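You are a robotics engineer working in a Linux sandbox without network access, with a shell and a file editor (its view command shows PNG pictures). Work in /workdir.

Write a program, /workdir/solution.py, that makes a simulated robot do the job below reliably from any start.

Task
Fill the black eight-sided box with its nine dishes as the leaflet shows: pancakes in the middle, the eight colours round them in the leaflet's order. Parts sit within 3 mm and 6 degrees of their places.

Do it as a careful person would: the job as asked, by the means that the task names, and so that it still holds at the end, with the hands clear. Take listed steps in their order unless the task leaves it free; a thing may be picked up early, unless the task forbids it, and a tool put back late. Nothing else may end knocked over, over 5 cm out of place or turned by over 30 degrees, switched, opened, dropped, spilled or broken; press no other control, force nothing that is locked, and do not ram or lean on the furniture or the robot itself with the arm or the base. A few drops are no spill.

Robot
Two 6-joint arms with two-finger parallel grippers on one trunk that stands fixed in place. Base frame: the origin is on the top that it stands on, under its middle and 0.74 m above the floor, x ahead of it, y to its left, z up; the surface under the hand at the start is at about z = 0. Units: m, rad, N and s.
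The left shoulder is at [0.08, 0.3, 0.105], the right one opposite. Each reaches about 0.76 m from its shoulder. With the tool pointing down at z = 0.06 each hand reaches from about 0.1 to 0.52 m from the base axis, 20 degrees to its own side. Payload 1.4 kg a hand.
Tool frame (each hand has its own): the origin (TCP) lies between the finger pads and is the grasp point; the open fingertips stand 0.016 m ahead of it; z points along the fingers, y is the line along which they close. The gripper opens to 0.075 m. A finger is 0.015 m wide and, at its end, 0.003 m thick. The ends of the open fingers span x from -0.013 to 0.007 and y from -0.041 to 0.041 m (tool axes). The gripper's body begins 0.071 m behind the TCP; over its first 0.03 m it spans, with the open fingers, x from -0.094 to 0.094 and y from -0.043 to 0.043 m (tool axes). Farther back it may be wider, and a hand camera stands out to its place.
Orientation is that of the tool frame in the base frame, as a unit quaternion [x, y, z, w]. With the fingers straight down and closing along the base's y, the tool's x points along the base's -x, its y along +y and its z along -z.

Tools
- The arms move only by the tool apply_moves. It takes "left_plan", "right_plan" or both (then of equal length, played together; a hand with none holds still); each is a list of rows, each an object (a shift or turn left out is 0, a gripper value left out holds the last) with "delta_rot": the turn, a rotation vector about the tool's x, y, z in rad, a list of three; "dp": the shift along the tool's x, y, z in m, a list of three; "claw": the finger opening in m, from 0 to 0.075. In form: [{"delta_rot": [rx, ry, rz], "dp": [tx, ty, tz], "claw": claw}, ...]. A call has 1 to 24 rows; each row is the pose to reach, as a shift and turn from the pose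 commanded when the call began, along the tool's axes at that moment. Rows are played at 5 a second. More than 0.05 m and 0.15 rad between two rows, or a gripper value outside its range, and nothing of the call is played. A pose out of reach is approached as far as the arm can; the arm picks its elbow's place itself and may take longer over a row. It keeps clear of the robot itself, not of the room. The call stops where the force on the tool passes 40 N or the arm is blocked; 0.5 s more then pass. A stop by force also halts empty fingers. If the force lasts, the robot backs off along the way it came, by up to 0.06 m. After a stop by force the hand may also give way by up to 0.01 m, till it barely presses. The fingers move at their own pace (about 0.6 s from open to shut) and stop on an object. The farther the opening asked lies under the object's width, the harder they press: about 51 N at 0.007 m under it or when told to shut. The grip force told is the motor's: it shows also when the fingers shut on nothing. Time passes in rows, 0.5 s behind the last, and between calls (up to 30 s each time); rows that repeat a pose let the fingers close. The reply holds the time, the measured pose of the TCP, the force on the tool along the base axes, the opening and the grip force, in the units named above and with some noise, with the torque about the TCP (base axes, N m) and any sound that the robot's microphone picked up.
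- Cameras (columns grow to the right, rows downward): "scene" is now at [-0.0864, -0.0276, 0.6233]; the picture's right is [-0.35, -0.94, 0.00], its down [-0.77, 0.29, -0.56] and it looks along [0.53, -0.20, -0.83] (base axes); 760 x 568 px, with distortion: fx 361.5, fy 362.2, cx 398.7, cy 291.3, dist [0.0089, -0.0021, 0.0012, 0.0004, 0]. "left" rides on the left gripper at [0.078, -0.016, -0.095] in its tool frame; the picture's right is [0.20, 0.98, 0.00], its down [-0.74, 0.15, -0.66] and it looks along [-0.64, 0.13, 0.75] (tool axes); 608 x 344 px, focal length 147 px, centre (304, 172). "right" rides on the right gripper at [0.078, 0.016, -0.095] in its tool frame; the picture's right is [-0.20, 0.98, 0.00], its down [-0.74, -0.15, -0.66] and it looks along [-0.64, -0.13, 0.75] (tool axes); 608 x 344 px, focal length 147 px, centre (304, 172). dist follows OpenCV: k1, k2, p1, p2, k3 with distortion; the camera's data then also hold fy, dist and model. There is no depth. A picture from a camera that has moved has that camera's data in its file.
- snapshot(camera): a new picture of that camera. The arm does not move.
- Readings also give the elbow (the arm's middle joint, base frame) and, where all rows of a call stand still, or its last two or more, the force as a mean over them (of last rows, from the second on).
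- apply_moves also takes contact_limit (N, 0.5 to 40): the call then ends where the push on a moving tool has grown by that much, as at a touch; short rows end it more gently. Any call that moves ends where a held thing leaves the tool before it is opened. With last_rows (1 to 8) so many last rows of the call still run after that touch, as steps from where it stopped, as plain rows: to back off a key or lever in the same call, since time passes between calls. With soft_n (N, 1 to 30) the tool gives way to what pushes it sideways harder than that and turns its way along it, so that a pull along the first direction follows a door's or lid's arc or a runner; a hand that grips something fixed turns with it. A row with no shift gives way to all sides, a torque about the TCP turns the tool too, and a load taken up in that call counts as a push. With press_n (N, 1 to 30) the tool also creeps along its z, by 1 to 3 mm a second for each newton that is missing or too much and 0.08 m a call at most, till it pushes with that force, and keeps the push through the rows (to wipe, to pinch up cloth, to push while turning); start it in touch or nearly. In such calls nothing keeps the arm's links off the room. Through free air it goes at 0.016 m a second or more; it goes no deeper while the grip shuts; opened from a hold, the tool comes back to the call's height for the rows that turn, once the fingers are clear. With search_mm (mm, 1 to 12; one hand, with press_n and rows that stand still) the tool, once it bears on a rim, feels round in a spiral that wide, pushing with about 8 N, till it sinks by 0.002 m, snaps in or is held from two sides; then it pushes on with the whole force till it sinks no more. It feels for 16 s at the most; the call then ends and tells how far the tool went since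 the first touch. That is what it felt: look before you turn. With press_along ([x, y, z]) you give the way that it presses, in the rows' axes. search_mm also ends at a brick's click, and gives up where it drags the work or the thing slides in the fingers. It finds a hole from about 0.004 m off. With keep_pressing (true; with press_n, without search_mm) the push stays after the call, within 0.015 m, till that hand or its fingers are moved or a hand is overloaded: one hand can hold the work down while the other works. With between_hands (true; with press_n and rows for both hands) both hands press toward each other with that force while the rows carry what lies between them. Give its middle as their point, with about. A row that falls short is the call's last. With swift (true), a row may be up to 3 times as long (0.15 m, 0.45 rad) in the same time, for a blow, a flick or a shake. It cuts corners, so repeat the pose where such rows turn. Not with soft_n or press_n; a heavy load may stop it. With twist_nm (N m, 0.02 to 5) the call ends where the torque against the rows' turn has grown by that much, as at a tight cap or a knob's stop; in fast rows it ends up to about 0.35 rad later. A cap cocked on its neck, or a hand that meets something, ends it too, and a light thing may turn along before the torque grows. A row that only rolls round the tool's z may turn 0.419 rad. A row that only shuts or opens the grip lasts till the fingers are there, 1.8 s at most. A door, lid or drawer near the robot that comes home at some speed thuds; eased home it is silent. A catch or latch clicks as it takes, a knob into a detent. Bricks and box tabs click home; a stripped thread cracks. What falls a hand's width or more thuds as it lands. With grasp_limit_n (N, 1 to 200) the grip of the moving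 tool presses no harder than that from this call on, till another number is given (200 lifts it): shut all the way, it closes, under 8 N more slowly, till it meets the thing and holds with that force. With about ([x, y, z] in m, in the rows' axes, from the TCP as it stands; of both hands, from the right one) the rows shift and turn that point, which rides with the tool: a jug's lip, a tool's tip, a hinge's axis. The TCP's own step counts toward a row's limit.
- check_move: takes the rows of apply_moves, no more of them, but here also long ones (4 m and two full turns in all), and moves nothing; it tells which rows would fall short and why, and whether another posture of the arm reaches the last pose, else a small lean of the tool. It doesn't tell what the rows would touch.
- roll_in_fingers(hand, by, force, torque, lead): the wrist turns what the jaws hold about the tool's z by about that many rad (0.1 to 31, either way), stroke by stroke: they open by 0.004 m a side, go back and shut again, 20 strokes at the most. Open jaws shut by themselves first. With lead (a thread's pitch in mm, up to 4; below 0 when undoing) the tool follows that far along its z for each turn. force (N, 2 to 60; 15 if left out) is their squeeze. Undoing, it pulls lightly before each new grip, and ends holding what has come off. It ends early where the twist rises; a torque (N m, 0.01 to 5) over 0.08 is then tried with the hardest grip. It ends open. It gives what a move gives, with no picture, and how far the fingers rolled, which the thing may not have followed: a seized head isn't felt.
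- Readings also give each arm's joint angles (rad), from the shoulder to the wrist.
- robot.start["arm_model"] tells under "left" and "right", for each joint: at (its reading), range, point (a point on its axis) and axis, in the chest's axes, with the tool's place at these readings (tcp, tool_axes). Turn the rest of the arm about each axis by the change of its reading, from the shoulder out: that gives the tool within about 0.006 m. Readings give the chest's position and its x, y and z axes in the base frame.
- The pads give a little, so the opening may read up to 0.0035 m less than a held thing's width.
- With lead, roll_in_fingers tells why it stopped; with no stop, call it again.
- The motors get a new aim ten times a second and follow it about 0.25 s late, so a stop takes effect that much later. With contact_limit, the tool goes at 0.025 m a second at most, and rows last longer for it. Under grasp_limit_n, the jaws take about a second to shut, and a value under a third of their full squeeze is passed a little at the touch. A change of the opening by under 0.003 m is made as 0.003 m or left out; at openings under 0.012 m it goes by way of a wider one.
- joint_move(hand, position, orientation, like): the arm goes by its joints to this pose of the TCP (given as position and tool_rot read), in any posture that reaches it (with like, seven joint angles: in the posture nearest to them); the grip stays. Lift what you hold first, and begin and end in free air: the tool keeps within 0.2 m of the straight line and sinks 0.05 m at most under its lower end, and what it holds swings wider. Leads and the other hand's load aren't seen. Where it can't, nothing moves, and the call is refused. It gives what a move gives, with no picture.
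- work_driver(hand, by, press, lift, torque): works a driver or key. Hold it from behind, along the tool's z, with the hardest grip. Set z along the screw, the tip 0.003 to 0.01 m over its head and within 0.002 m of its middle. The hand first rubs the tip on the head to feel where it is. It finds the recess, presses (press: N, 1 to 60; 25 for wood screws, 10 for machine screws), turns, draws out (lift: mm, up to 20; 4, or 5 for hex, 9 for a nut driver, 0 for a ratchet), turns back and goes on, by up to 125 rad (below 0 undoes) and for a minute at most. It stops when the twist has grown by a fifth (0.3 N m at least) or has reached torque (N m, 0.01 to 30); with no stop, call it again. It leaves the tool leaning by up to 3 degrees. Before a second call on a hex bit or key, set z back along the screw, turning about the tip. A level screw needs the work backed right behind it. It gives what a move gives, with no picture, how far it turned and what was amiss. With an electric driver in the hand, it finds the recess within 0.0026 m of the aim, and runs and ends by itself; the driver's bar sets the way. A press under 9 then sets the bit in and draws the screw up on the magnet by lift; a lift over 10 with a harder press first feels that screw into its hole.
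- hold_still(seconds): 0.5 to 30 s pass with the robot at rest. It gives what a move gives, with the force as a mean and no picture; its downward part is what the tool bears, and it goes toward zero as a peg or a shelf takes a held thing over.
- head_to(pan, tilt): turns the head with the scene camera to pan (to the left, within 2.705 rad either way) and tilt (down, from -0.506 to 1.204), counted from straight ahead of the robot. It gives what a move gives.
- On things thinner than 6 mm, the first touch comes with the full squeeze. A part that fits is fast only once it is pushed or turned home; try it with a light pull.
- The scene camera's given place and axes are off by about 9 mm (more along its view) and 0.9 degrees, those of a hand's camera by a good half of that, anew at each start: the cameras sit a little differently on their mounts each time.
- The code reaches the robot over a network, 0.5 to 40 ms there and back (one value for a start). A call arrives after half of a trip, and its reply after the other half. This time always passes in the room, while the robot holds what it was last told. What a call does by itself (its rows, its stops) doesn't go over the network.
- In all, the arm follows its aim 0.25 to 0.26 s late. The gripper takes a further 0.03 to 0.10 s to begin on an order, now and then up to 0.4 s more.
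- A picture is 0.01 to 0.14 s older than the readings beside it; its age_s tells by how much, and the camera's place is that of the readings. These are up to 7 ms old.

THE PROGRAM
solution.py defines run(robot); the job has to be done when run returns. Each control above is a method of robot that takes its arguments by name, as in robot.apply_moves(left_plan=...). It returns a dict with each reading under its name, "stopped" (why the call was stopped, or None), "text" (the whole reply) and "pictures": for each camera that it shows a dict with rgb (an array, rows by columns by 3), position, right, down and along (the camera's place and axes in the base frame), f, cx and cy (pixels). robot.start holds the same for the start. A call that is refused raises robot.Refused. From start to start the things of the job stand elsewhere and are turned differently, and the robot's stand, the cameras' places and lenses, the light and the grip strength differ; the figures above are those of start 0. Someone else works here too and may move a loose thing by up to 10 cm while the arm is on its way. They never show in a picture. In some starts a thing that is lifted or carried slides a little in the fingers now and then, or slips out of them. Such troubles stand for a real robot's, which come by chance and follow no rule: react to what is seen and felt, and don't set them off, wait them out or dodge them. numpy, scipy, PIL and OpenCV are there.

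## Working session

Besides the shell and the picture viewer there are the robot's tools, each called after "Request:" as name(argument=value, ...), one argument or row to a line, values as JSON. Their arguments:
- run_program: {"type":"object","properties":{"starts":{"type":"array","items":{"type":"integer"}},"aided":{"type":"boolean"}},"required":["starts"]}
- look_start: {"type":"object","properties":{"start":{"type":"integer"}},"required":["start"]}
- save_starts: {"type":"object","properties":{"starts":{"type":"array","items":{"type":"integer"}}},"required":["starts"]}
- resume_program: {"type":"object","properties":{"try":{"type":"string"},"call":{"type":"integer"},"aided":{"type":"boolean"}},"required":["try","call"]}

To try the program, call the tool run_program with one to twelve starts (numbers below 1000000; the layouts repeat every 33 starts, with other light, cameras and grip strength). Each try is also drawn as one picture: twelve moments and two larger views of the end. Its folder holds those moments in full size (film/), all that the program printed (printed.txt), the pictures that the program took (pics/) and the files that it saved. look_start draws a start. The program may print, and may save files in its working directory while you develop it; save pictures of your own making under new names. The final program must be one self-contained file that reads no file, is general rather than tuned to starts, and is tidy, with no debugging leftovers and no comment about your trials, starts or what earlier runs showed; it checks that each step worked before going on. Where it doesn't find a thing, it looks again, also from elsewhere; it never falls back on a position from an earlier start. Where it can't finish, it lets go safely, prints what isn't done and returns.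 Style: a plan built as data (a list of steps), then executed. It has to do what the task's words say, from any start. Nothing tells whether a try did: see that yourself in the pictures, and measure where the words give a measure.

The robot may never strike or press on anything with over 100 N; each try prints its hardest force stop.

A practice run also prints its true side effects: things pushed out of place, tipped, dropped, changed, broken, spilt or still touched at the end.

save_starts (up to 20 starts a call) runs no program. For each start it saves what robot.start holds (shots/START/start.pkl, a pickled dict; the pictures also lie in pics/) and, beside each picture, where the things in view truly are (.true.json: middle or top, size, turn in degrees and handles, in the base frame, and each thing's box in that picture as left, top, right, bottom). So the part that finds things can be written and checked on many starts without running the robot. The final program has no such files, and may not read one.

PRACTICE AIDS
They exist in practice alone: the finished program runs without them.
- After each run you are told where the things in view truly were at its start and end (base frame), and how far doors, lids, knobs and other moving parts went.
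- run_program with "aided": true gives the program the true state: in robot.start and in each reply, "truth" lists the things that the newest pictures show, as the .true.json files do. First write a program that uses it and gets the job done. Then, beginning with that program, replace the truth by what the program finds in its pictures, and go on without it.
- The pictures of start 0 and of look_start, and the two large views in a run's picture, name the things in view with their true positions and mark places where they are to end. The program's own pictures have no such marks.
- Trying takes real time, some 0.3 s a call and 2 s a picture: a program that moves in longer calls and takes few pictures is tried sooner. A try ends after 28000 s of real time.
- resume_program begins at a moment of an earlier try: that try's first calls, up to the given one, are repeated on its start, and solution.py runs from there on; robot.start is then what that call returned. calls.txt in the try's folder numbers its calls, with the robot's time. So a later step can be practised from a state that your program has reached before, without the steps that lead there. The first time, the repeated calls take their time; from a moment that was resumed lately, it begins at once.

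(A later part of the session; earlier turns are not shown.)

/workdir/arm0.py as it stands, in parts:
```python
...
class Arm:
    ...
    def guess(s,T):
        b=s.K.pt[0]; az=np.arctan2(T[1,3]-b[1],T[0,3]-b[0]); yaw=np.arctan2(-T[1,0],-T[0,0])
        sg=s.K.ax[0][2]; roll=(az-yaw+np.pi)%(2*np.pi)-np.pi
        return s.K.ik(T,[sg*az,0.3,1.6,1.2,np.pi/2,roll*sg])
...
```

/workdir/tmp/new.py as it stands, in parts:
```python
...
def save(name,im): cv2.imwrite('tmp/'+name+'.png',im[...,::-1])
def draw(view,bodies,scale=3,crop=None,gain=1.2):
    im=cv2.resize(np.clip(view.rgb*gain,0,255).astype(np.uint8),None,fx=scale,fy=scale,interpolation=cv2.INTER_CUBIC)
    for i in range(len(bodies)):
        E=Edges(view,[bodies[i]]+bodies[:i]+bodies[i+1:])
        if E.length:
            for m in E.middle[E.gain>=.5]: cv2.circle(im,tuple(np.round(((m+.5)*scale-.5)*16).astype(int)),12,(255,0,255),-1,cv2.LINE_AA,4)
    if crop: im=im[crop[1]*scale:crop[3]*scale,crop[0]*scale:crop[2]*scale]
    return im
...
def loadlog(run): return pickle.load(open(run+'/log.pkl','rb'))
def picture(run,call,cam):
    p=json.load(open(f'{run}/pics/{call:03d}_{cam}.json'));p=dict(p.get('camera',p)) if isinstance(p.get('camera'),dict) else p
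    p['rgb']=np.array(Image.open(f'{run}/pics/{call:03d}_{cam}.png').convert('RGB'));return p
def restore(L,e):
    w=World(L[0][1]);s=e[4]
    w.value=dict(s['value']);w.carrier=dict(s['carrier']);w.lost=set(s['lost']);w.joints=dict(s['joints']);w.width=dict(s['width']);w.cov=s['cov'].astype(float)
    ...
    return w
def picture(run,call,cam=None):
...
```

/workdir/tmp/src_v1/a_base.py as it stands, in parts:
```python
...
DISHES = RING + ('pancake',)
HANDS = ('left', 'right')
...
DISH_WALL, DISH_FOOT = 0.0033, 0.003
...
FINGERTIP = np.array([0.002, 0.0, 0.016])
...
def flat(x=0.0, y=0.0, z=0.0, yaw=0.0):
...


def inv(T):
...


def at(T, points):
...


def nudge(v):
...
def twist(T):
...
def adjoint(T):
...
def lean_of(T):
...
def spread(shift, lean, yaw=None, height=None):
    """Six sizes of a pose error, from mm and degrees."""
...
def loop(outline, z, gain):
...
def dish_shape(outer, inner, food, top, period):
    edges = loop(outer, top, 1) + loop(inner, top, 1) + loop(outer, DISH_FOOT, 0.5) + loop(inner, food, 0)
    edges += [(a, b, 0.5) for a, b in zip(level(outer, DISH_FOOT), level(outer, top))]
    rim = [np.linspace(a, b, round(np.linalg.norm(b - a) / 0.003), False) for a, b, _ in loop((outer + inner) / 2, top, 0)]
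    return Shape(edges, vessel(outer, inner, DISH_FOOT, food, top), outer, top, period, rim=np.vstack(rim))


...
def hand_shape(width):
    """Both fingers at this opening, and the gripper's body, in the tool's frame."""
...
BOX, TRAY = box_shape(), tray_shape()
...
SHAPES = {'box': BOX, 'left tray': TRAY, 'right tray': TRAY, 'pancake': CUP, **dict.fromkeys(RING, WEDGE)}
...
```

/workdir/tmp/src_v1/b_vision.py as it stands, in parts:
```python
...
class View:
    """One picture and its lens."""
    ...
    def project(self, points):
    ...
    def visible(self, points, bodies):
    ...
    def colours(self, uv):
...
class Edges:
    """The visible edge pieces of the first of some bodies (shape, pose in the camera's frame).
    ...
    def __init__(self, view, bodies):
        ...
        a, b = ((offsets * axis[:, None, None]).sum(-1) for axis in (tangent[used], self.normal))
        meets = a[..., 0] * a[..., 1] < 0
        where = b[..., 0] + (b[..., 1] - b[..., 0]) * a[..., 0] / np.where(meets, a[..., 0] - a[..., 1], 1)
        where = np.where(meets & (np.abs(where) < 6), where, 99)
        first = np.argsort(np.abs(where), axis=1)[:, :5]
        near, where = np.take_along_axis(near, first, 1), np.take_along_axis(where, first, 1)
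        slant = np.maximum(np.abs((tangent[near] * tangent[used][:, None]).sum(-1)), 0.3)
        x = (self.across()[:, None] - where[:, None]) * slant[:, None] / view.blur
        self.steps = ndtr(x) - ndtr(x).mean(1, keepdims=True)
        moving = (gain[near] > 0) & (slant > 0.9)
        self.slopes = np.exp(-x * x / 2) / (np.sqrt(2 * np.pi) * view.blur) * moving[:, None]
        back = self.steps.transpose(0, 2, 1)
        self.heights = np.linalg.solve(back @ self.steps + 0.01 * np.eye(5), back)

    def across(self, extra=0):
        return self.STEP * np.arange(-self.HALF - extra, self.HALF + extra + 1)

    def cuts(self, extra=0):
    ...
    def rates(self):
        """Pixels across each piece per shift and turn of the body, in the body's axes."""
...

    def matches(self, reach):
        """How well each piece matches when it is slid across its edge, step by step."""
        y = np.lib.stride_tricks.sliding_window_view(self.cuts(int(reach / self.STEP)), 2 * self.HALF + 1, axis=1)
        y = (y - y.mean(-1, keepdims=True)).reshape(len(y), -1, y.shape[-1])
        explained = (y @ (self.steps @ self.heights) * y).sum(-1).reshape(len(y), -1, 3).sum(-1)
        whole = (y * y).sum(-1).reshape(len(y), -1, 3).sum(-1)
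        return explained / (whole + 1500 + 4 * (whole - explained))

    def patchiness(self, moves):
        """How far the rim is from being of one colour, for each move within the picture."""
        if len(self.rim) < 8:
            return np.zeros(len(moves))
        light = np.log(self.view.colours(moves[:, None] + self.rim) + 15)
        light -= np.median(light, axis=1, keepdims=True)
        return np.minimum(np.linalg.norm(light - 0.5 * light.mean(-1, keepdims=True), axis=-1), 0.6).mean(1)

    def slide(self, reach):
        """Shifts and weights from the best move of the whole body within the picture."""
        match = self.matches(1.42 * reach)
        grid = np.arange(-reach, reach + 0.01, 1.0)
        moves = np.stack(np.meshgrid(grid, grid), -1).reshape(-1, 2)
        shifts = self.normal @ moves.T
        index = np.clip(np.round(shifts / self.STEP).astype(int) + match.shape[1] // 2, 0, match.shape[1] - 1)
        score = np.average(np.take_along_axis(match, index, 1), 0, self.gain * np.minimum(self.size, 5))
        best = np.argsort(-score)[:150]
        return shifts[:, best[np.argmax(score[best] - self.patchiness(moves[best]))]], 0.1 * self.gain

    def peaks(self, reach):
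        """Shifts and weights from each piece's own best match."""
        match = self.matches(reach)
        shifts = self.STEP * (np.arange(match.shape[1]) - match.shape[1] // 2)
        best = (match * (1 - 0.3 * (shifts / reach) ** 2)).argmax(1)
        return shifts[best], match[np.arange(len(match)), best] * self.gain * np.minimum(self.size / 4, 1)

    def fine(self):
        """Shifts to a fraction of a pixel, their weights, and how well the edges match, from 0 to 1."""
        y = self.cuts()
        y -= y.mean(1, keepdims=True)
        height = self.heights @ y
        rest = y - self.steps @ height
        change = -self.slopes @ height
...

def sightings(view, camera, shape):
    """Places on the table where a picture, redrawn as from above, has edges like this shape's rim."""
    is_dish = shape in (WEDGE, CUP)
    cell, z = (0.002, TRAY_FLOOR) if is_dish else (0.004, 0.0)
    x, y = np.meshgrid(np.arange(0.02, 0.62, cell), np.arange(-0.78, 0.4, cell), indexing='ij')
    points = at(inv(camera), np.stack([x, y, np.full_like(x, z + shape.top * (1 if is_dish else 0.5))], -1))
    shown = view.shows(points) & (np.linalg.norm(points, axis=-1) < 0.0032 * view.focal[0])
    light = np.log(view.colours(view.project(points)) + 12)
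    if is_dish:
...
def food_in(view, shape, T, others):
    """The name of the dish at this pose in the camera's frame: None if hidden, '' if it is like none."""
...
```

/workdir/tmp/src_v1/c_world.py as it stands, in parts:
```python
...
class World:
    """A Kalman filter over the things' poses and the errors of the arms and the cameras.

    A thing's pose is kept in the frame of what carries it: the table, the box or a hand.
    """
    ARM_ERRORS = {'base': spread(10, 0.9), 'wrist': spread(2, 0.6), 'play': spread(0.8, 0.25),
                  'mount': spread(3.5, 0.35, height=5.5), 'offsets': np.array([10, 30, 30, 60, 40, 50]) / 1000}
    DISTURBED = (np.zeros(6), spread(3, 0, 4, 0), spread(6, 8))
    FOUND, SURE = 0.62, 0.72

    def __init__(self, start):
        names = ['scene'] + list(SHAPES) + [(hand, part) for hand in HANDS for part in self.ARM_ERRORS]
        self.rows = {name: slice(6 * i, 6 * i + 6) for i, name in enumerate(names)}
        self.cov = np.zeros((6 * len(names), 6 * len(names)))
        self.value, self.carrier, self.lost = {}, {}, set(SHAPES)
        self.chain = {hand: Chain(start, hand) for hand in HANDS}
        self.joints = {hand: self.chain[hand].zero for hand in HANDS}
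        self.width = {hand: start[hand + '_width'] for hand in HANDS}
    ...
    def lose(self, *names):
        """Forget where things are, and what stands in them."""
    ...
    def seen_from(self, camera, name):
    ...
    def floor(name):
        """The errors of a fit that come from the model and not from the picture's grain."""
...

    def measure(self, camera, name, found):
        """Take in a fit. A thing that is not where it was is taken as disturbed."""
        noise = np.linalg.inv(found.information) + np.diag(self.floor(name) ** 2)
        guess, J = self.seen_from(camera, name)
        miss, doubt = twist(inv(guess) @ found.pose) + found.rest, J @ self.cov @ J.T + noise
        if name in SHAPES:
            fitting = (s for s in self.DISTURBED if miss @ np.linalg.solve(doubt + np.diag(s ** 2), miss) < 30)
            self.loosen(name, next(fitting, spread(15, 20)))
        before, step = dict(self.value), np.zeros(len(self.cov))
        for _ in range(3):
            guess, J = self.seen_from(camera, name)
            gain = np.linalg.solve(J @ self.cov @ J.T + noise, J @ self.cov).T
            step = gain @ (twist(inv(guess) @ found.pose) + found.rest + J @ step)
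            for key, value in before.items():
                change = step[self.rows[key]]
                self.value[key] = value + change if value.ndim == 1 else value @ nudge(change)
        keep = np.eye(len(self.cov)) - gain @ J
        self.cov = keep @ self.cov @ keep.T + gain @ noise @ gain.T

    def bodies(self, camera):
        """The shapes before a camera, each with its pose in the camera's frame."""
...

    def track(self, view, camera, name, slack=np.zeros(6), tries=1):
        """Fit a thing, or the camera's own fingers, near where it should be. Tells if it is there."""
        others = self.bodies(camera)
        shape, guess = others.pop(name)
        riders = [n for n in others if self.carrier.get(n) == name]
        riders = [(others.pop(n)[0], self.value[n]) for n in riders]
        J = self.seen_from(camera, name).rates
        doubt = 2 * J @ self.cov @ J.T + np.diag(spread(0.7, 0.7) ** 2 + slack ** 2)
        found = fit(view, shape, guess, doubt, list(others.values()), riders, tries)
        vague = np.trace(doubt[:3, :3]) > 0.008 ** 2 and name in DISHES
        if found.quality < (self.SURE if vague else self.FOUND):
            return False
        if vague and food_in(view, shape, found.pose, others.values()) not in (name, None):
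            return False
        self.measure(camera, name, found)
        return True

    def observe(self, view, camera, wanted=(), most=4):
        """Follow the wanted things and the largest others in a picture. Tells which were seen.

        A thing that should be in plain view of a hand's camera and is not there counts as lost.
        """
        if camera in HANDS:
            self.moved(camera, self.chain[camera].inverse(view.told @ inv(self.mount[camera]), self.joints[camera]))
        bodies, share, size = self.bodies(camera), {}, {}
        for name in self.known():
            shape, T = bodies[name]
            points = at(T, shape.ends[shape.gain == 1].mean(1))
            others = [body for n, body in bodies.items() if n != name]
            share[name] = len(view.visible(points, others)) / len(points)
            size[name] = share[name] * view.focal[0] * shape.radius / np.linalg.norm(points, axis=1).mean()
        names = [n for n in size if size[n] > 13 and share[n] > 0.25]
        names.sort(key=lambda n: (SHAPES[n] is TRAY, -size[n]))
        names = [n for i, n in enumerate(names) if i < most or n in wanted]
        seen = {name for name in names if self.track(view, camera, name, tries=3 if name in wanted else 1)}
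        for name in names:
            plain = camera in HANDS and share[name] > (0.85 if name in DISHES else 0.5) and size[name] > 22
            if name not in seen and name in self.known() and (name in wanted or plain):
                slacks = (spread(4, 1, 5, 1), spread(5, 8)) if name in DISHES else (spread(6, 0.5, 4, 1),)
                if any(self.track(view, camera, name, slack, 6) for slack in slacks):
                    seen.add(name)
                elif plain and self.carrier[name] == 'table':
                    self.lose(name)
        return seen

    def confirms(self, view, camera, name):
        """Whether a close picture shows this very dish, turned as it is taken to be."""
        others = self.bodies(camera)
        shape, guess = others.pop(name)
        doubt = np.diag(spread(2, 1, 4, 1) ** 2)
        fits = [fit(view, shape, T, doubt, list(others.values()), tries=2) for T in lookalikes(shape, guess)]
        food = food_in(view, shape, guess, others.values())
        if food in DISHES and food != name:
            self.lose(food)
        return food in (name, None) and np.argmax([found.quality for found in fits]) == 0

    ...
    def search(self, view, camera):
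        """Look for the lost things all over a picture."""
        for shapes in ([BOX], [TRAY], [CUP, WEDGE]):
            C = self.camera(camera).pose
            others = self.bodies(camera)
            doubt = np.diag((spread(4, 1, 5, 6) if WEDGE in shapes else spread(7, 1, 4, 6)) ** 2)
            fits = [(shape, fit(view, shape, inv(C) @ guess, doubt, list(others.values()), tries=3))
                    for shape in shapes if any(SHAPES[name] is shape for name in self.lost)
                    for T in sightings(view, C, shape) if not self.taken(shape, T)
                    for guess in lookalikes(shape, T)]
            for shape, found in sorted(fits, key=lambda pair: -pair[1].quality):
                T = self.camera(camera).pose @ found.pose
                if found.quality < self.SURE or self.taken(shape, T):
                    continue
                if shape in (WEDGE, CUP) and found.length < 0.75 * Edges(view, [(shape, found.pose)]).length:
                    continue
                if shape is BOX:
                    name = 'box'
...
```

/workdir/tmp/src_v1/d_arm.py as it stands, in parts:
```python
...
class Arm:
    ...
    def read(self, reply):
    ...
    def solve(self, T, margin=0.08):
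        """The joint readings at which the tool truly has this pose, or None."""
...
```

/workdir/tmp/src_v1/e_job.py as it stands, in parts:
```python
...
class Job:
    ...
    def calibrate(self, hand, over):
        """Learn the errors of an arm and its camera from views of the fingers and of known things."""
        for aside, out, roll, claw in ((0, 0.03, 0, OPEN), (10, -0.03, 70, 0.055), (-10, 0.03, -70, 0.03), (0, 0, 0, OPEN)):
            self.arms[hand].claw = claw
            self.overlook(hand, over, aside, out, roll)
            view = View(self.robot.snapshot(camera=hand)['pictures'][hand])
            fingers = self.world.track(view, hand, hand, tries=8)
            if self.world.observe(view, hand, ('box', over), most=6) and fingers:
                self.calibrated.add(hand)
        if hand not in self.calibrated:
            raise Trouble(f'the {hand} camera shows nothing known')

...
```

```bash
cd /workdir; export OMP_NUM_THREADS=1; python3 - <<'E'
s=open('src/b_vision.py').read()
a=s.index("        self.steps = ndtr(x) - ndtr(x).mean");b=s.index("    def across(")
s=s[:a]+'''        self.steps = self.window(ndtr(x))
        moving = (gain[near] > 0) & (slant > 0.9)
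        self.slopes = self.window(np.exp(-x * x / 2) / (np.sqrt(2 * np.pi) * view.blur) * moving[:, None])
        back = self.steps.transpose(0, 2, 1)
        inverse = np.linalg.inv(back @ self.steps + 0.01 * np.eye(5))
        self.heights, self.apart = inverse @ back, 1 / inverse[:, 0, 0]
        self.weight = self.gain * np.minimum(self.size / 4, 1)

    def window(self, cuts):
        """Cuts without their mean, fading towards their ends."""
        fade = np.exp(-(self.across() / PAR['fade']) ** 2)[:, None]
        return (cuts - (cuts * fade).sum(-2, keepdims=True) / fade.sum()) * np.sqrt(fade)

'''+s[b:]
a=s.index("    def matches(");b=s.index("def sightings(")
s=s[:a]+'''    def matches(self, reach):
        """How clearly each piece shows a step of its own, from 0 to 1, when it is slid across its edge."""
        y = np.lib.stride_tricks.sliding_window_view(self.cuts(int(reach / self.STEP)), 2 * self.HALF + 1, axis=1)
        y = self.window(y.transpose(0, 3, 1, 2).reshape(len(y), y.shape[-1], -1))
        height = self.heights @ y
        own, rest = self.apart[:, None] * height[:, 0] ** 2, ((y - self.steps @ height) ** 2).sum(1)
        own, rest = (power.reshape(len(y), -1, 3).sum(-1) for power in (own, rest))
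        return own / (own + PAR['A'] + PAR['B'] * rest)

    def patchiness(self):
        """How far the rim is from being of one colour."""
        if len(self.rim) < 8:
            return 0.0
        light = np.log(self.view.colours(self.rim) + 15)
        light -= np.median(light, axis=0)
        return np.minimum(np.linalg.norm(light - PAR['lum'] * light.mean(-1, keepdims=True), axis=-1), 0.6).mean()

    def modes(self, root, tries, off=np.zeros(6)):
        """Distinct steps of the pose that lay the pieces on edges, the best first.

        The pose may be off by root times a vector of about unit size. Many such vectors are drawn,
        and each is moved on by pulling every piece to the clearest match near it.
        """
        A = self.rates() @ root
        match = self.matches(min(30.0, 3 * np.sqrt((A * A).sum(1).max()) + 1.6))
        pieces, places = np.arange(len(A)), np.arange(match.shape[1])
        pairs = (A[:, :, None] * A[:, None]).reshape(len(A), -1)
        z = np.random.default_rng(0).standard_normal((tries, 6)) * np.linspace(0, 1, tries)[:, None] ** 0.3

        def index():
            return np.clip(np.round(z @ A.T / self.STEP).astype(int) + len(places) // 2, 0, len(places) - 1)

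        for reach in (4, 2.5, 1.5) if tries > 1 else (2, 1.2):
            near = np.clip(places[:, None] + np.arange(-5, 6), 0, len(places) - 1)
            pull = match[:, near] * np.exp(-(self.STEP * (near - places[:, None]) / reach) ** 2)
            aims = self.STEP * (near[places, pull.argmax(-1)] - len(places) // 2)
            pull = pull.max(-1) * self.weight[:, None]
            for _ in range(3):
                aim, weight = aims[pieces, index()], pull[pieces, index()]
                z = np.linalg.solve((weight @ pairs).reshape(-1, 6, 6) + np.eye(6), ((weight * aim) @ A - off)[..., None])[..., 0]
        score = np.average(match[pieces, index()], 1, self.weight) - PAR['pen'] * ((z + off) ** 2).sum(1)
        while score.max() > 0:
            best = z[score.argmax()]
            yield root @ best
            score[np.abs((z - best) @ A.T).max(1) < 1.5] = 0

    def fine(self):
        """Shifts to a fraction of a pixel, and their weights."""
        y = self.window(self.cuts())
        height = self.heights @ y
        rest = y - self.steps @ height
        change = -self.slopes @ height
        change -= self.steps @ (self.heights @ change)
        power = (change * change).sum((1, 2)) + 1e-6
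        shifts = np.clip((change * rest).sum((1, 2)) / power, -1.5, 1.5)
        noise = 4 + ((rest - change * shifts[:, None, None]) ** 2).sum(2).mean(1)
        return shifts, 0.25 * self.weight / (0.15 ** 2 + 2 * noise / power)

    def quality(self):
        return np.average(self.matches(0)[:, 0], weights=self.weight) - PAR['patch'] * self.patchiness()


PAR = dict(fade=5.0, A=200, B=2, lum=0.8, pen=0.003, patch=0.5)
Fit = namedtuple('Fit', 'pose rest information quality length')


def fit(view, shape, guess, doubt, others=(), riders=(), tries=1):
    """Fit a shape's pose in the camera's frame within the doubt (a covariance) about the guess."""
    def beside(other, T):
        a, b = at(guess, shape.middle), at(T, other.middle)
        da, db = np.linalg.norm(a), np.linalg.norm(b)
        widths = np.arcsin(np.minimum([shape.radius / da, other.radius / db], 1)).sum()
        return np.arccos(np.clip(a @ b / da / db, -1, 1)) < widths + 0.05

    def edges_at(T):
        return Edges(view, [(shape, T)] + others + [(s, T @ own) for s, own in riders])

    def refined(T):
        for stage in range(4):
            edges, off = edges_at(T), twist(inv(guess) @ T)
            if edges.length < 25:
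                return Fit(T, None, None, 0.0, 0.0)
            if stage == 0:
                T = T @ nudge(next(edges.modes(root, 1, np.linalg.solve(root, off)), np.zeros(6)))
                continue
            J, (shifts, weights), step = edges.rates(), edges.fine(), np.zeros(6)
            for _ in range(5):
                trusted = weights / (1 + ((shifts - J @ step) / 0.4) ** 2)
                information, pull = (J.T * trusted) @ J, J.T @ (trusted * shifts)
                step = np.linalg.solve(information + prior, pull - prior @ off)
            T = T @ nudge(step)
        information += np.diag(spread(100, 60) ** -2.0)
        quality = edges.quality() - PAR['pen'] * off @ prior @ off
        return Fit(T, np.linalg.solve(information, pull) - step, information, quality, edges.length)

    others, prior, root = [body for body in others if beside(*body)], np.linalg.inv(doubt), np.linalg.cholesky(doubt)
    edges = edges_at(guess)
    steps = itertools.islice(edges.modes(root, 200), tries) if edges.length >= 25 else ()
    return max((refined(guess @ nudge(step)) for step in steps), key=lambda found: found.quality,
               default=Fit(guess, None, None, 0.0, 0.0))


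'''+s[b:]
open('src/b_vision.py','w').write(s)
E
cat > tmp/t23.py <<'E'
exec(open('/workdir/tmp/new.py').read())
D=pickle.load(open('tmp/held1.pkl','rb'))
for kv in sys.argv[2:]: k,v=kv.split('=');PAR[k]=float(v)
R=[];t0=time.time()
for d in D[::int(sys.argv[1])]:
    v=View(d['pic']);back=inv(d['C']);sh=SHAPES[d['name']]
    others=[(SHAPES[k],back@T) for k,T in d['others'].items()]+[(hand_shape(round(d['width'],4)),back@d['tool'])]
    nom=d['nominal'];A=adjoint(inv(nom)@flat(*FINGERTIP)@flat(z=-0.005))
    doubt=A@np.diag(np.r_[4e-3,.5e-3,5e-3,np.radians([.6,9,.6])]**2)@A.T
    f=fit(v,sh,back@d['tool']@nom,doubt,others,tries=4)
    P=d['C']@f.pose;t=d['truth']
    dz=at(P,[0,0,sh.top/2])[2]-t['centre'][2];dl=np.degrees(lean_of(P))-t['tilt']
    mv=twist(inv(flat(*FINGERTIP))@inv(d['tool'])@P@inv(nom)@flat(*FINGERTIP))*[1e3,1e3,1e3,57,57,57]
    R.append((dz*1e3,dl,f.quality))
    if abs(dz)>0.002 or abs(dl)>2.5 or (len(sys.argv)==2 and np.abs(mv).max()>2.5): print(d['run'][-10:],d['call'],d['name'][-6:],'dz %.1f dl %.1f q %.2f'%R[-1],mv,'BAD' if abs(dz)>0.002 or abs(dl)>2.5 else '')
R=np.array(R);print('n',len(R),'bad',((abs(R[:,0])>2)|(abs(R[:,1])>2.5)).sum(),'med',np.median(R,0),'mad',np.median(abs(R-np.median(R,0)),0),'q',np.percentile(R[:,2],[0,5,25,50]),'t',(time.time()-t0)/len(R))
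E
python3 tmp/t23.py 1 > tmp/o.txt; cut -c1-130 tmp/o.txt | awk 'NR<60 || /BAD/ || /^n /'
```

```text
007_start0 167 g yolk dz -0.3 dl 2.4 q 0.70 [-0.87 -0.26 -0.64 -0.09  2.85 -0.07] 
007_start0 177 g yolk dz -2.2 dl 2.2 q 0.66 [-2.34  0.48  1.58  0.17 -1.8   0.15] BAD
007_start1 411 radish dz 6.2 dl 1.2 q 0.53 [ 6.62 -0.14 -5.61 -0.16  1.09  0.34] BAD
007_start3 27 pepper dz 0.1 dl 0.4 q 0.78 [-0.29  0.13  2.8  -0.11 -3.66  0.03] 
007_start3 30 pepper dz 0.2 dl 0.1 q 0.74 [-0.7  -0.14  9.66  0.29 -9.16 -0.06] 
007_start3 33 pepper dz 0.3 dl 0.6 q 0.79 [-0.64 -0.08  9.54  0.44 -9.36  0.01] 
007_start3 41 pepper dz 0.1 dl 1.0 q 0.80 [-0.58  0.01  9.5   0.34 -9.39  0.02] 
007_start3 49 pepper dz 0.1 dl 0.7 q 0.81 [-0.55  0.06  9.45  0.26 -9.31 -0.  ] 
007_start3 56 pepper dz -0.2 dl 1.0 q 0.82 [-0.59  0.06  9.49  0.36 -9.33 -0.03] 
007_start3 60 pepper dz 0.0 dl 0.2 q 0.81 [-0.65 -0.12  9.65  0.32 -8.97 -0.09] 
007_start3 63 pepper dz 0.3 dl 1.1 q 0.80 [-0.59 -0.06  9.57  0.38 -9.02  0.  ] 
007_start3 69 pepper dz -0.0 dl 0.4 q 0.80 [-0.55  0.04  9.5   0.36 -9.05 -0.04] 
007_start3 77 pepper dz -0.0 dl 0.5 q 0.83 [-0.57  0.06  9.5   0.35 -9.43  0.03] 
007_start3 84 pepper dz -0.0 dl 1.3 q 0.82 [-0.57  0.07  9.48  0.34 -9.48  0.02] 
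n 204 bad 2 med [-0.28  0.04  0.7 ] mad [0.31 0.48 0.04] q [0.53 0.61 0.66 0.7 ] t 0.20389705896377563
```

```bash
cd /workdir; export OMP_NUM_THREADS=1; cat > tmp/t24.py <<'E'
exec(open('/workdir/tmp/new.py').read())
D=pickle.load(open(sys.argv[1],'rb'));ims=[]
for arg in sys.argv[2:]:
    r,c=arg.split(':');d=next(d for d in D if d['run'].endswith(r) and d['call']==int(c))
    v=View(d['pic']);back=inv(d['C']);sh=SHAPES[d['name']]
    others=[(SHAPES[k],back@T) for k,T in d['others'].items()]+[(hand_shape(round(d['width'],4)),back@d['tool'])]
    nom=d['nominal'];A=adjoint(inv(nom)@flat(*FINGERTIP)@flat(z=-0.005))
    for sz in ([4e-3,.5e-3,5e-3,.01,.157,.01],[.7e-3,.5e-3,.7e-3,.01,.015,.01]):
        f=fit(v,sh,back@d['tool']@nom,A@np.diag(np.square(sz))@A.T,others,tries=4);print(arg,f.quality,Edges(v,[(sh,f.pose)]+others).patchiness(),twist(inv(back@d['tool']@nom)@f.pose)*1e3)
        uv=v.project(at(back@d['tool']@nom,sh.middle)).astype(int);crop=(uv[0]-52,uv[1]-48,uv[0]+52,uv[1]+48)
        raw=cv2.resize(np.clip(255*(v.rgb/255)**.75,0,255).astype(np.uint8),None,fx=4,fy=4,interpolation=cv2.INTER_CUBIC)[crop[1]*4:crop[3]*4,crop[0]*4:crop[2]*4]
        ims.append(np.vstack([raw,draw(v,[(sh,f.pose)]+others,4,crop)]))
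save('a',np.hstack(ims))
E
python3 tmp/t24.py tmp/held1.pkl 007_start0:177 007_start1:411
```

```text
007_start0:177 0.6594675727098595 0.096257515 [  0.43  -3.02  -1.07 -28.22   2.56  -1.57]
007_start0:177 0.6446791623856594 0.093851216 [ 0.24 -0.74  0.4  -3.88  0.73 -0.83]
007_start1:411 0.5281864312047146 0.15218152 [-0.08  7.08  5.6  19.11 -2.76 -6.  ]
007_start1:411 0.6200468763975441 0.091100425 [ 0.35  0.85 -0.32  7.39 -2.1  -5.81]
```

View /workdir/tmp/a.png

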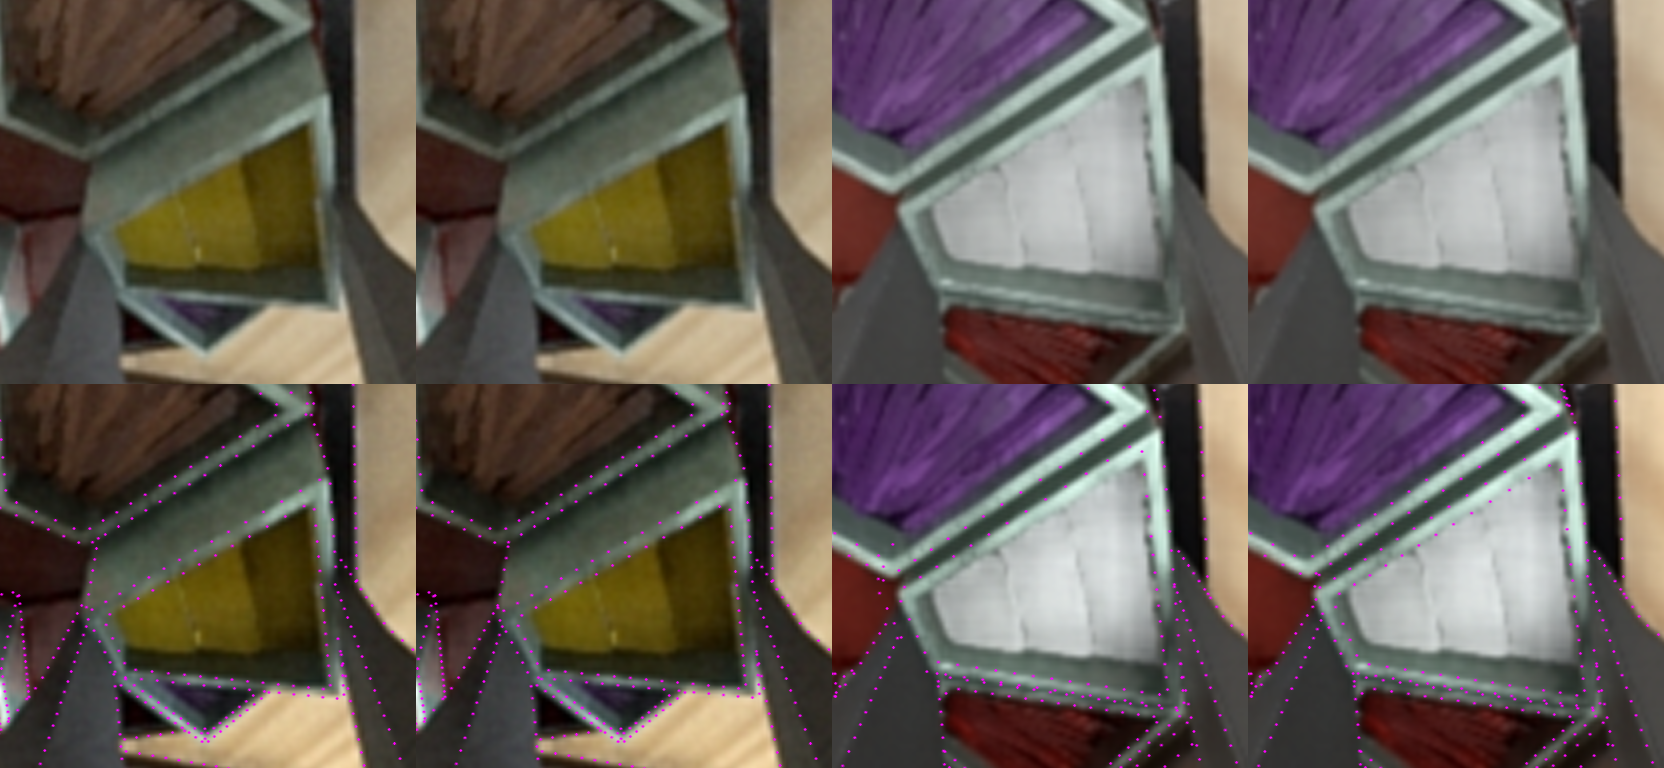

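```bash
cd /workdir; export OMP_NUM_THREADS=1; cat tmp/t18.py; cat > tmp/t25.py <<'E'
exec(open('/workdir/tmp/new.py').read())
for kv in sys.argv[2:]: k,v=kv.split('=');PAR[k]=float(v)
rng=np.random.default_rng(0);R={};low=[]
for run,last in (('runs/006_start0',130),('runs/007_start0',150),('runs/007_start1',250),('runs/007_start3',25)):
    L=loadlog(run);S={e[1]:e for e in L if e[0]=='seen'}
    for e in [e for e in L if e[0]=='state' and e[1]<last][::int(sys.argv[1])]:
        c,cam=e[1],e[2]
        if cam=='scene' or c<6: continue
        w=restore(L,e);W=S[c][3];v=View(picture(run,c));back=inv(W[cam]@w.value[cam,'mount'])
        B={k:(SHAPES[k],back@T) for k,T in W.items() if k in SHAPES};B[cam]=(hand_shape(round(w.width[cam],4)),back@W[cam])
        for n,(sh,T) in B.items():
            o=[b for k,b in B.items() if k!=n]
            pts=at(T,sh.ends[sh.gain==1].mean(1));share=len(v.visible(pts,o))/len(pts);size=share*v.focal[0]*sh.radius/np.linalg.norm(pts,axis=1).mean()
            if size<13 or share<.25: continue
            kind='hand' if n==cam else n[-4:] if n not in DISHES else ('held' if S[c][6][n]==cam else 'boxed' if S[c][6][n]=='box' else 'dish')
            f=fit(v,sh,T,np.diag(spread(1,.8)**2),o)
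            q=[f.quality]
            if n!=cam:
                a=rng.uniform(0,7);G=T@flat(.04*np.cos(a),.04*np.sin(a))
                q.append(fit(v,sh,G,np.diag((spread(5,8) if n in DISHES else spread(6,.5,4,1))**2),o,tries=4).quality)
            else: q.append(0)
            R.setdefault(kind,[]).append(q+[share,size])
            if q[0]<0.35 or q[1]>0.5: low.append((run[-10:],c,n,np.round(q,2),round(share,2),round(size)))
for k,r in R.items():
    r=np.array(r);print(k,len(r),'true',np.percentile(r[:,0],[0,2,10,50,90]),'false',np.percentile(r[:,1],[50,90,98,100]))
for l in low[:25]: print(l)
E
time python3 tmp/t25.py 2
```

```text
exec(open('/workdir/tmp/new.py').read())
TN={'box':'eight-sided lacquer box','left tray':'tray of five dishes','right tray':'tray of four dishes'}
for i in range(int(sys.argv[1]),36,2):
    s=pickle.load(open(f'shots/{i}/start.pkl','rb'));d=allthings(i);t0=time.time()
    w=World(s);w.search(View(s['pictures']['scene']),'scene');line='%2d %.1fs lost %s '%(i,time.time()-t0,[n for n in SHAPES if n in w.lost])
    for n in w.known():
        t=d.get(TN.get(n,n))
        if t:
            T=w.where(n);e=np.hypot(*(T[:2,3]-t['centre'][:2]));a=np.degrees(wrap(yaw_of(T)-np.radians(t['yaw']+90*(SHAPES[n] is not TRAY)),SHAPES[n].period if SHAPES[n] is not TRAY else np.pi/2))
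            if e>0.015 or abs(a)>4 or lean_of(T)>0.02: line+=' BAD %s %.0f %.0f %.1f'%(n,e*1e3,a,np.degrees(lean_of(T)))
    print(line)
box 72 true [0.56 0.57 0.64 0.73 0.77] false [0.35 0.47 0.54 0.6 ]
tray 104 true [0.6  0.66 0.73 0.89 0.93] false [0.59 0.74 0.82 0.87]
dish 174 true [0.46 0.56 0.67 0.84 0.9 ] false [0.28 0.38 0.47 0.65]
hand 90 true [0.58 0.6  0.65 0.75 0.83] false [0. 0. 0. 0.]
held 48 true [0.48 0.49 0.58 0.71 0.77] false [0.23 0.32 0.39 0.41]
boxed 115 true [0.45 0.5  0.65 0.8  0.87] false [0.26 0.39 0.52 0.58]
('006_start0', 21, 'right tray', array([0.93, 0.51]), 0.45, 59)
('006_start0', 28, 'right tray', array([0.91, 0.57]), 0.71, 43)
('006_start0', 34, 'right tray', array([0.91, 0.6 ]), 0.69, 43)
('006_start0', 41, 'left tray', array([0.72, 0.6 ]), 0.31, 32)
('006_start0', 41, 'right tray', array([0.92, 0.8 ]), 0.66, 41)
('006_start0', 46, 'left tray', array([0.77, 0.59]), 0.4, 37)
('006_start0', 46, 'right tray', array([0.9 , 0.76]), 0.71, 43)
('006_start0', 50, 'right tray', array([0.73, 0.7 ]), 0.7, 73)
('006_start0', 62, 'left tray', array([0.79, 0.68]), 0.33, 23)
('006_start0', 66, 'left tray', array([0.76, 0.6 ]), 0.28, 20)
('006_start0', 75, 'left tray', array([0.74, 0.61]), 0.25, 18)
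('006_start0', 99, 'left tray', array([0.82, 0.65]), 0.42, 28)
('006_start0', 104, 'right tray', array([0.92, 0.66]), 0.53, 63)
('006_start0', 110, 'left tray', array([0.89, 0.7 ]), 0.29, 21)
('006_start0', 110, 'right tray', array([0.9, 0.8]), 0.88, 66)
('006_start0', 121, 'right tray', array([0.91, 0.67]), 0.66, 53)
('007_start0', 6, 'left tray', array([0.87, 0.77]), 0.35, 23)
('007_start0', 11, 'right tray', array([0.85, 0.63]), 0.5, 35)
('007_start0', 28, 'right tray', array([0.9 , 0.71]), 0.7, 42)
('007_start0', 36, 'left tray', array([0.7 , 0.53]), 0.33, 33)
('007_start0', 36, 'right tray', array([0.92, 0.8 ]), 0.68, 42)
('007_start0', 36, 'carrot', array([0.82, 0.65]), 1.0, 19)
('007_start0', 43, 'left tray', array([0.73, 0.56]), 0.37, 35)
('007_start0', 43, 'right tray', array([0.91, 0.55]), 0.69, 42)
('007_start0', 47, 'right tray', array([0.74, 0.51]), 0.71, 74)
real	2m43.901s
user	2m41.064s
sys	0m2.798s
```

```bash
cd /workdir; export OMP_NUM_THREADS=1; python3 - <<'E'
def sub(path, a, b):
    s=open(path).read(); assert a in s, (path,a); open(path,'w').write(s.replace(a,b))
s=open('src/c_world.py').read()
a=s.index("    def measure(");b=s.index("        before, step = dict(self.value)")
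s=s[:a]+'''    def upsets(self, name):
        """The covariances of what may have befallen a thing, from slight to gross."""
        if name not in SHAPES:
            return []
        if self.carrier[name] in HANDS:
            jaws = adjoint(inv(self.value[name]) @ flat(*FINGERTIP))
            slide = jaws @ np.diag(np.r_[0.004, 0, 0.005, 0, 0.16, 0] ** 2) @ jaws.T
            return [0.1 * slide, slide + np.diag(spread(0.3, 0.3) ** 2)]
        sizes = (spread(3, 0, 4, 0), spread(6, 8)) if name in DISHES else (spread(2, 0, 1, 0), spread(7, 0, 4, 0))
        return [np.diag(size ** 2) for size in sizes]

    def measure(self, camera, name, found):
        """Take in a fit. A thing that is not where it was is taken as upset."""
        noise = np.linalg.inv(found.information) + np.diag(self.floor(name) ** 2)
        guess, J = self.seen_from(camera, name)
        miss, doubt = twist(inv(guess) @ found.pose) + found.rest, J @ self.cov @ J.T + noise
        if name in SHAPES:
            fitting = (upset for upset in [0] + self.upsets(name) if miss @ np.linalg.solve(doubt + upset, miss) < 30)
            self.cov[self.rows[name], self.rows[name]] += next(fitting, np.diag(spread(15, 20) ** 2))
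'''+s[b:]
a=s.index("    def track(");b=s.index("    def observe(")
s=s[:a]+'''    def track(self, view, camera, name, insist=False):
        """Fit a thing, or the camera's own fingers, near where it should be. Tells if it is there."""
        others = self.bodies(camera)
        shape, guess = others.pop(name)
        riders = [n for n in others if self.carrier.get(n) == name]
        riders = [(others.pop(n)[0], self.value[n]) for n in riders]
        others, J = list(others.values()), self.seen_from(camera, name).rates
        doubt = 2 * J @ self.cov @ J.T + np.diag(spread(0.5, 0.5) ** 2)
        vague = np.trace(doubt[:3, :3]) > 0.006 ** 2
        found = fit(view, shape, guess, doubt, others, riders, 3 if vague else 1)
        for upset in self.upsets(name) if insist else ():
            if found.quality < self.CLEAR or self.carrier[name] in HANDS:
                wide = fit(view, shape, guess, doubt + upset, others, riders, 3)
                if wide.quality > max(found.quality + 0.04, self.FOUND + 0.04):
                    found = wide
        if found.quality < (self.SURE if vague else self.FOUND):
            return False
        if vague and name in DISHES and food_in(view, shape, found.pose, others) not in (name, None):
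            return False
        self.measure(camera, name, found)
        return True

'''+s[b:]
a=s.index("        seen = {name for name in names if self.track(");b=s.index("    def confirms(")
s=s[:a]+'''        seen = {name for name in names if self.track(view, camera, name, name in wanted)}
        for name in names:
            plain = camera in HANDS and share[name] > (0.85 if name in DISHES else 0.6) and size[name] > 22
            if plain and name not in seen and self.carrier[name] == 'table':
                if name not in wanted and self.track(view, camera, name, True):
                    seen.add(name)
                else:
                    self.lose(name)
        return seen

'''+s[b:]
s=s.replace("    DISTURBED = (np.zeros(6), spread(3, 0, 4, 0), spread(6, 8))\n    FOUND, SURE = 0.62, 0.72\n","    FOUND, SURE, CLEAR = 0.44, 0.55, 0.72\n")
s=s.replace("fit(view, shape, inv(C) @ guess, doubt, list(others.values()), tries=3)","fit(view, shape, inv(C) @ guess, doubt, list(others.values()), tries=2)")
s=s.replace("                    for shape in shapes if any(SHAPES[name] is shape for name in self.lost)\n","                    for shape in shapes if any(SHAPES[name] is shape for name in self.lost)\n                    and (shape is BOX or 'box' not in self.lost)\n")
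open('src/c_world.py','w').write(s)
sub('src/a_base.py',"loop(outer, DISH_FOOT, 0.5)","loop(outer, DISH_FOOT, 0.9)")
sub('src/e_job.py',"self.world.track(view, hand, hand, tries=8)","self.world.track(view, hand, hand)")
E
python3 tmp/t18.py 0 > tmp/o0.txt & python3 tmp/t18.py 1 > tmp/o1.txt; wait; cat tmp/o0.txt tmp/o1.txt | sort -n | cut -c1-150
```

```text
 0 8.1s lost ['beef', 'red cabbage', 'red pepper']  BAD left tray 15 1 0.1
 1 6.3s lost ['right tray', 'carrot', 'beef', 'red cabbage', 'red pepper']  BAD left tray 44 1 0.2
 2 8.6s lost ['left tray', 'carrot', 'beef', 'red cabbage', 'red pepper'] 
 3 8.2s lost ['beef', 'red cabbage', 'red pepper'] 
 4 8.4s lost ['carrot', 'beef', 'red cabbage', 'red pepper'] 
 5 8.2s lost ['right tray', 'carrot', 'beef', 'red cabbage', 'red pepper'] 
 6 8.1s lost ['beef', 'red cabbage']  BAD left tray 26 -1 0.1 BAD right tray 18 -1 0.1 BAD carrot 18 -1 0.1 BAD red pepper 20 -1 0.0
 7 8.7s lost ['right tray', 'carrot', 'beef', 'red cabbage', 'red pepper'] 
 8 9.1s lost ['right tray', 'carrot', 'beef', 'red cabbage', 'radish', 'red pepper'] 
 9 8.8s lost ['left tray', 'right tray', 'carrot', 'beef', 'red cabbage', 'red pepper']  BAD box 20 -0 0.2 BAD pancake 19 -0 0.1 BAD cucumber 18 -1 0.
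10 7.2s lost ['right tray', 'carrot', 'beef', 'red cabbage', 'red pepper'] 
11 9.2s lost ['right tray', 'beef', 'red cabbage']  BAD red pepper 9 -114 0.0
12 7.5s lost ['carrot', 'beef', 'red cabbage', 'red pepper']  BAD box 15 -0 0.2 BAD right tray 29 -2 0.0
13 7.8s lost ['left tray', 'right tray', 'carrot', 'beef', 'red cabbage', 'radish', 'red pepper'] 
14 7.4s lost ['right tray', 'carrot', 'beef', 'red cabbage', 'red pepper'] 
15 6.1s lost ['right tray', 'carrot', 'beef', 'red cabbage', 'red pepper'] 
16 6.3s lost ['right tray', 'carrot', 'beef', 'red cabbage', 'red pepper'] 
17 8.2s lost ['left tray', 'carrot', 'beef', 'red cabbage', 'red pepper']  BAD pancake 15 0 0.0 BAD black mushroom 15 -0 0.1
18 8.5s lost ['right tray', 'carrot', 'beef', 'red cabbage', 'red pepper'] 
19 8.4s lost ['beef', 'red cabbage', 'red pepper'] 
20 9.1s lost ['right tray', 'carrot', 'beef', 'red cabbage', 'red pepper'] 
21 9.5s lost ['left tray', 'right tray', 'carrot', 'beef', 'red pepper'] 
22 8.5s lost ['left tray', 'right tray', 'carrot', 'beef', 'red cabbage', 'red pepper'] 
23 8.8s lost ['right tray', 'pancake', 'beef', 'red cabbage', 'red pepper'] 
24 7.9s lost ['beef', 'red cabbage', 'red pepper'] 
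25 9.3s lost ['beef']  BAD left tray 19 2 0.1 BAD pancake 22 2 0.0 BAD carrot 16 1 0.0 BAD egg yolk 20 2 0.0 BAD radish 17 2 0.1 BAD red pepper 17 1 0
26 7.7s lost ['right tray', 'carrot', 'beef', 'red cabbage', 'red pepper']  BAD box 20 -0 0.2 BAD left tray 20 -0 0.0 BAD pancake 19 -0 0.0 BAD cucumb
27 8.6s lost ['right tray', 'carrot', 'beef', 'red cabbage', 'red pepper'] 
28 8.4s lost ['beef', 'red cabbage'] 
29 9.0s lost ['right tray', 'carrot', 'beef', 'red cabbage', 'red pepper'] 
30 6.7s lost ['left tray', 'right tray', 'carrot', 'beef', 'red cabbage', 'red pepper'] 
31 9.2s lost ['right tray', 'beef', 'red cabbage']  BAD carrot 15 -1 0.0 BAD red pepper 19 -2 0.0
32 6.2s lost ['right tray', 'carrot', 'beef', 'red cabbage', 'red pepper']  BAD left tray 17 0 0.1
33 9.5s lost ['beef', 'red cabbage', 'red pepper'] 
34 10.8s lost ['right tray', 'carrot', 'beef', 'red cabbage', 'red pepper'] 
35 10.6s lost ['left tray', 'right tray', 'carrot', 'beef', 'red cabbage', 'red pepper'] 
```

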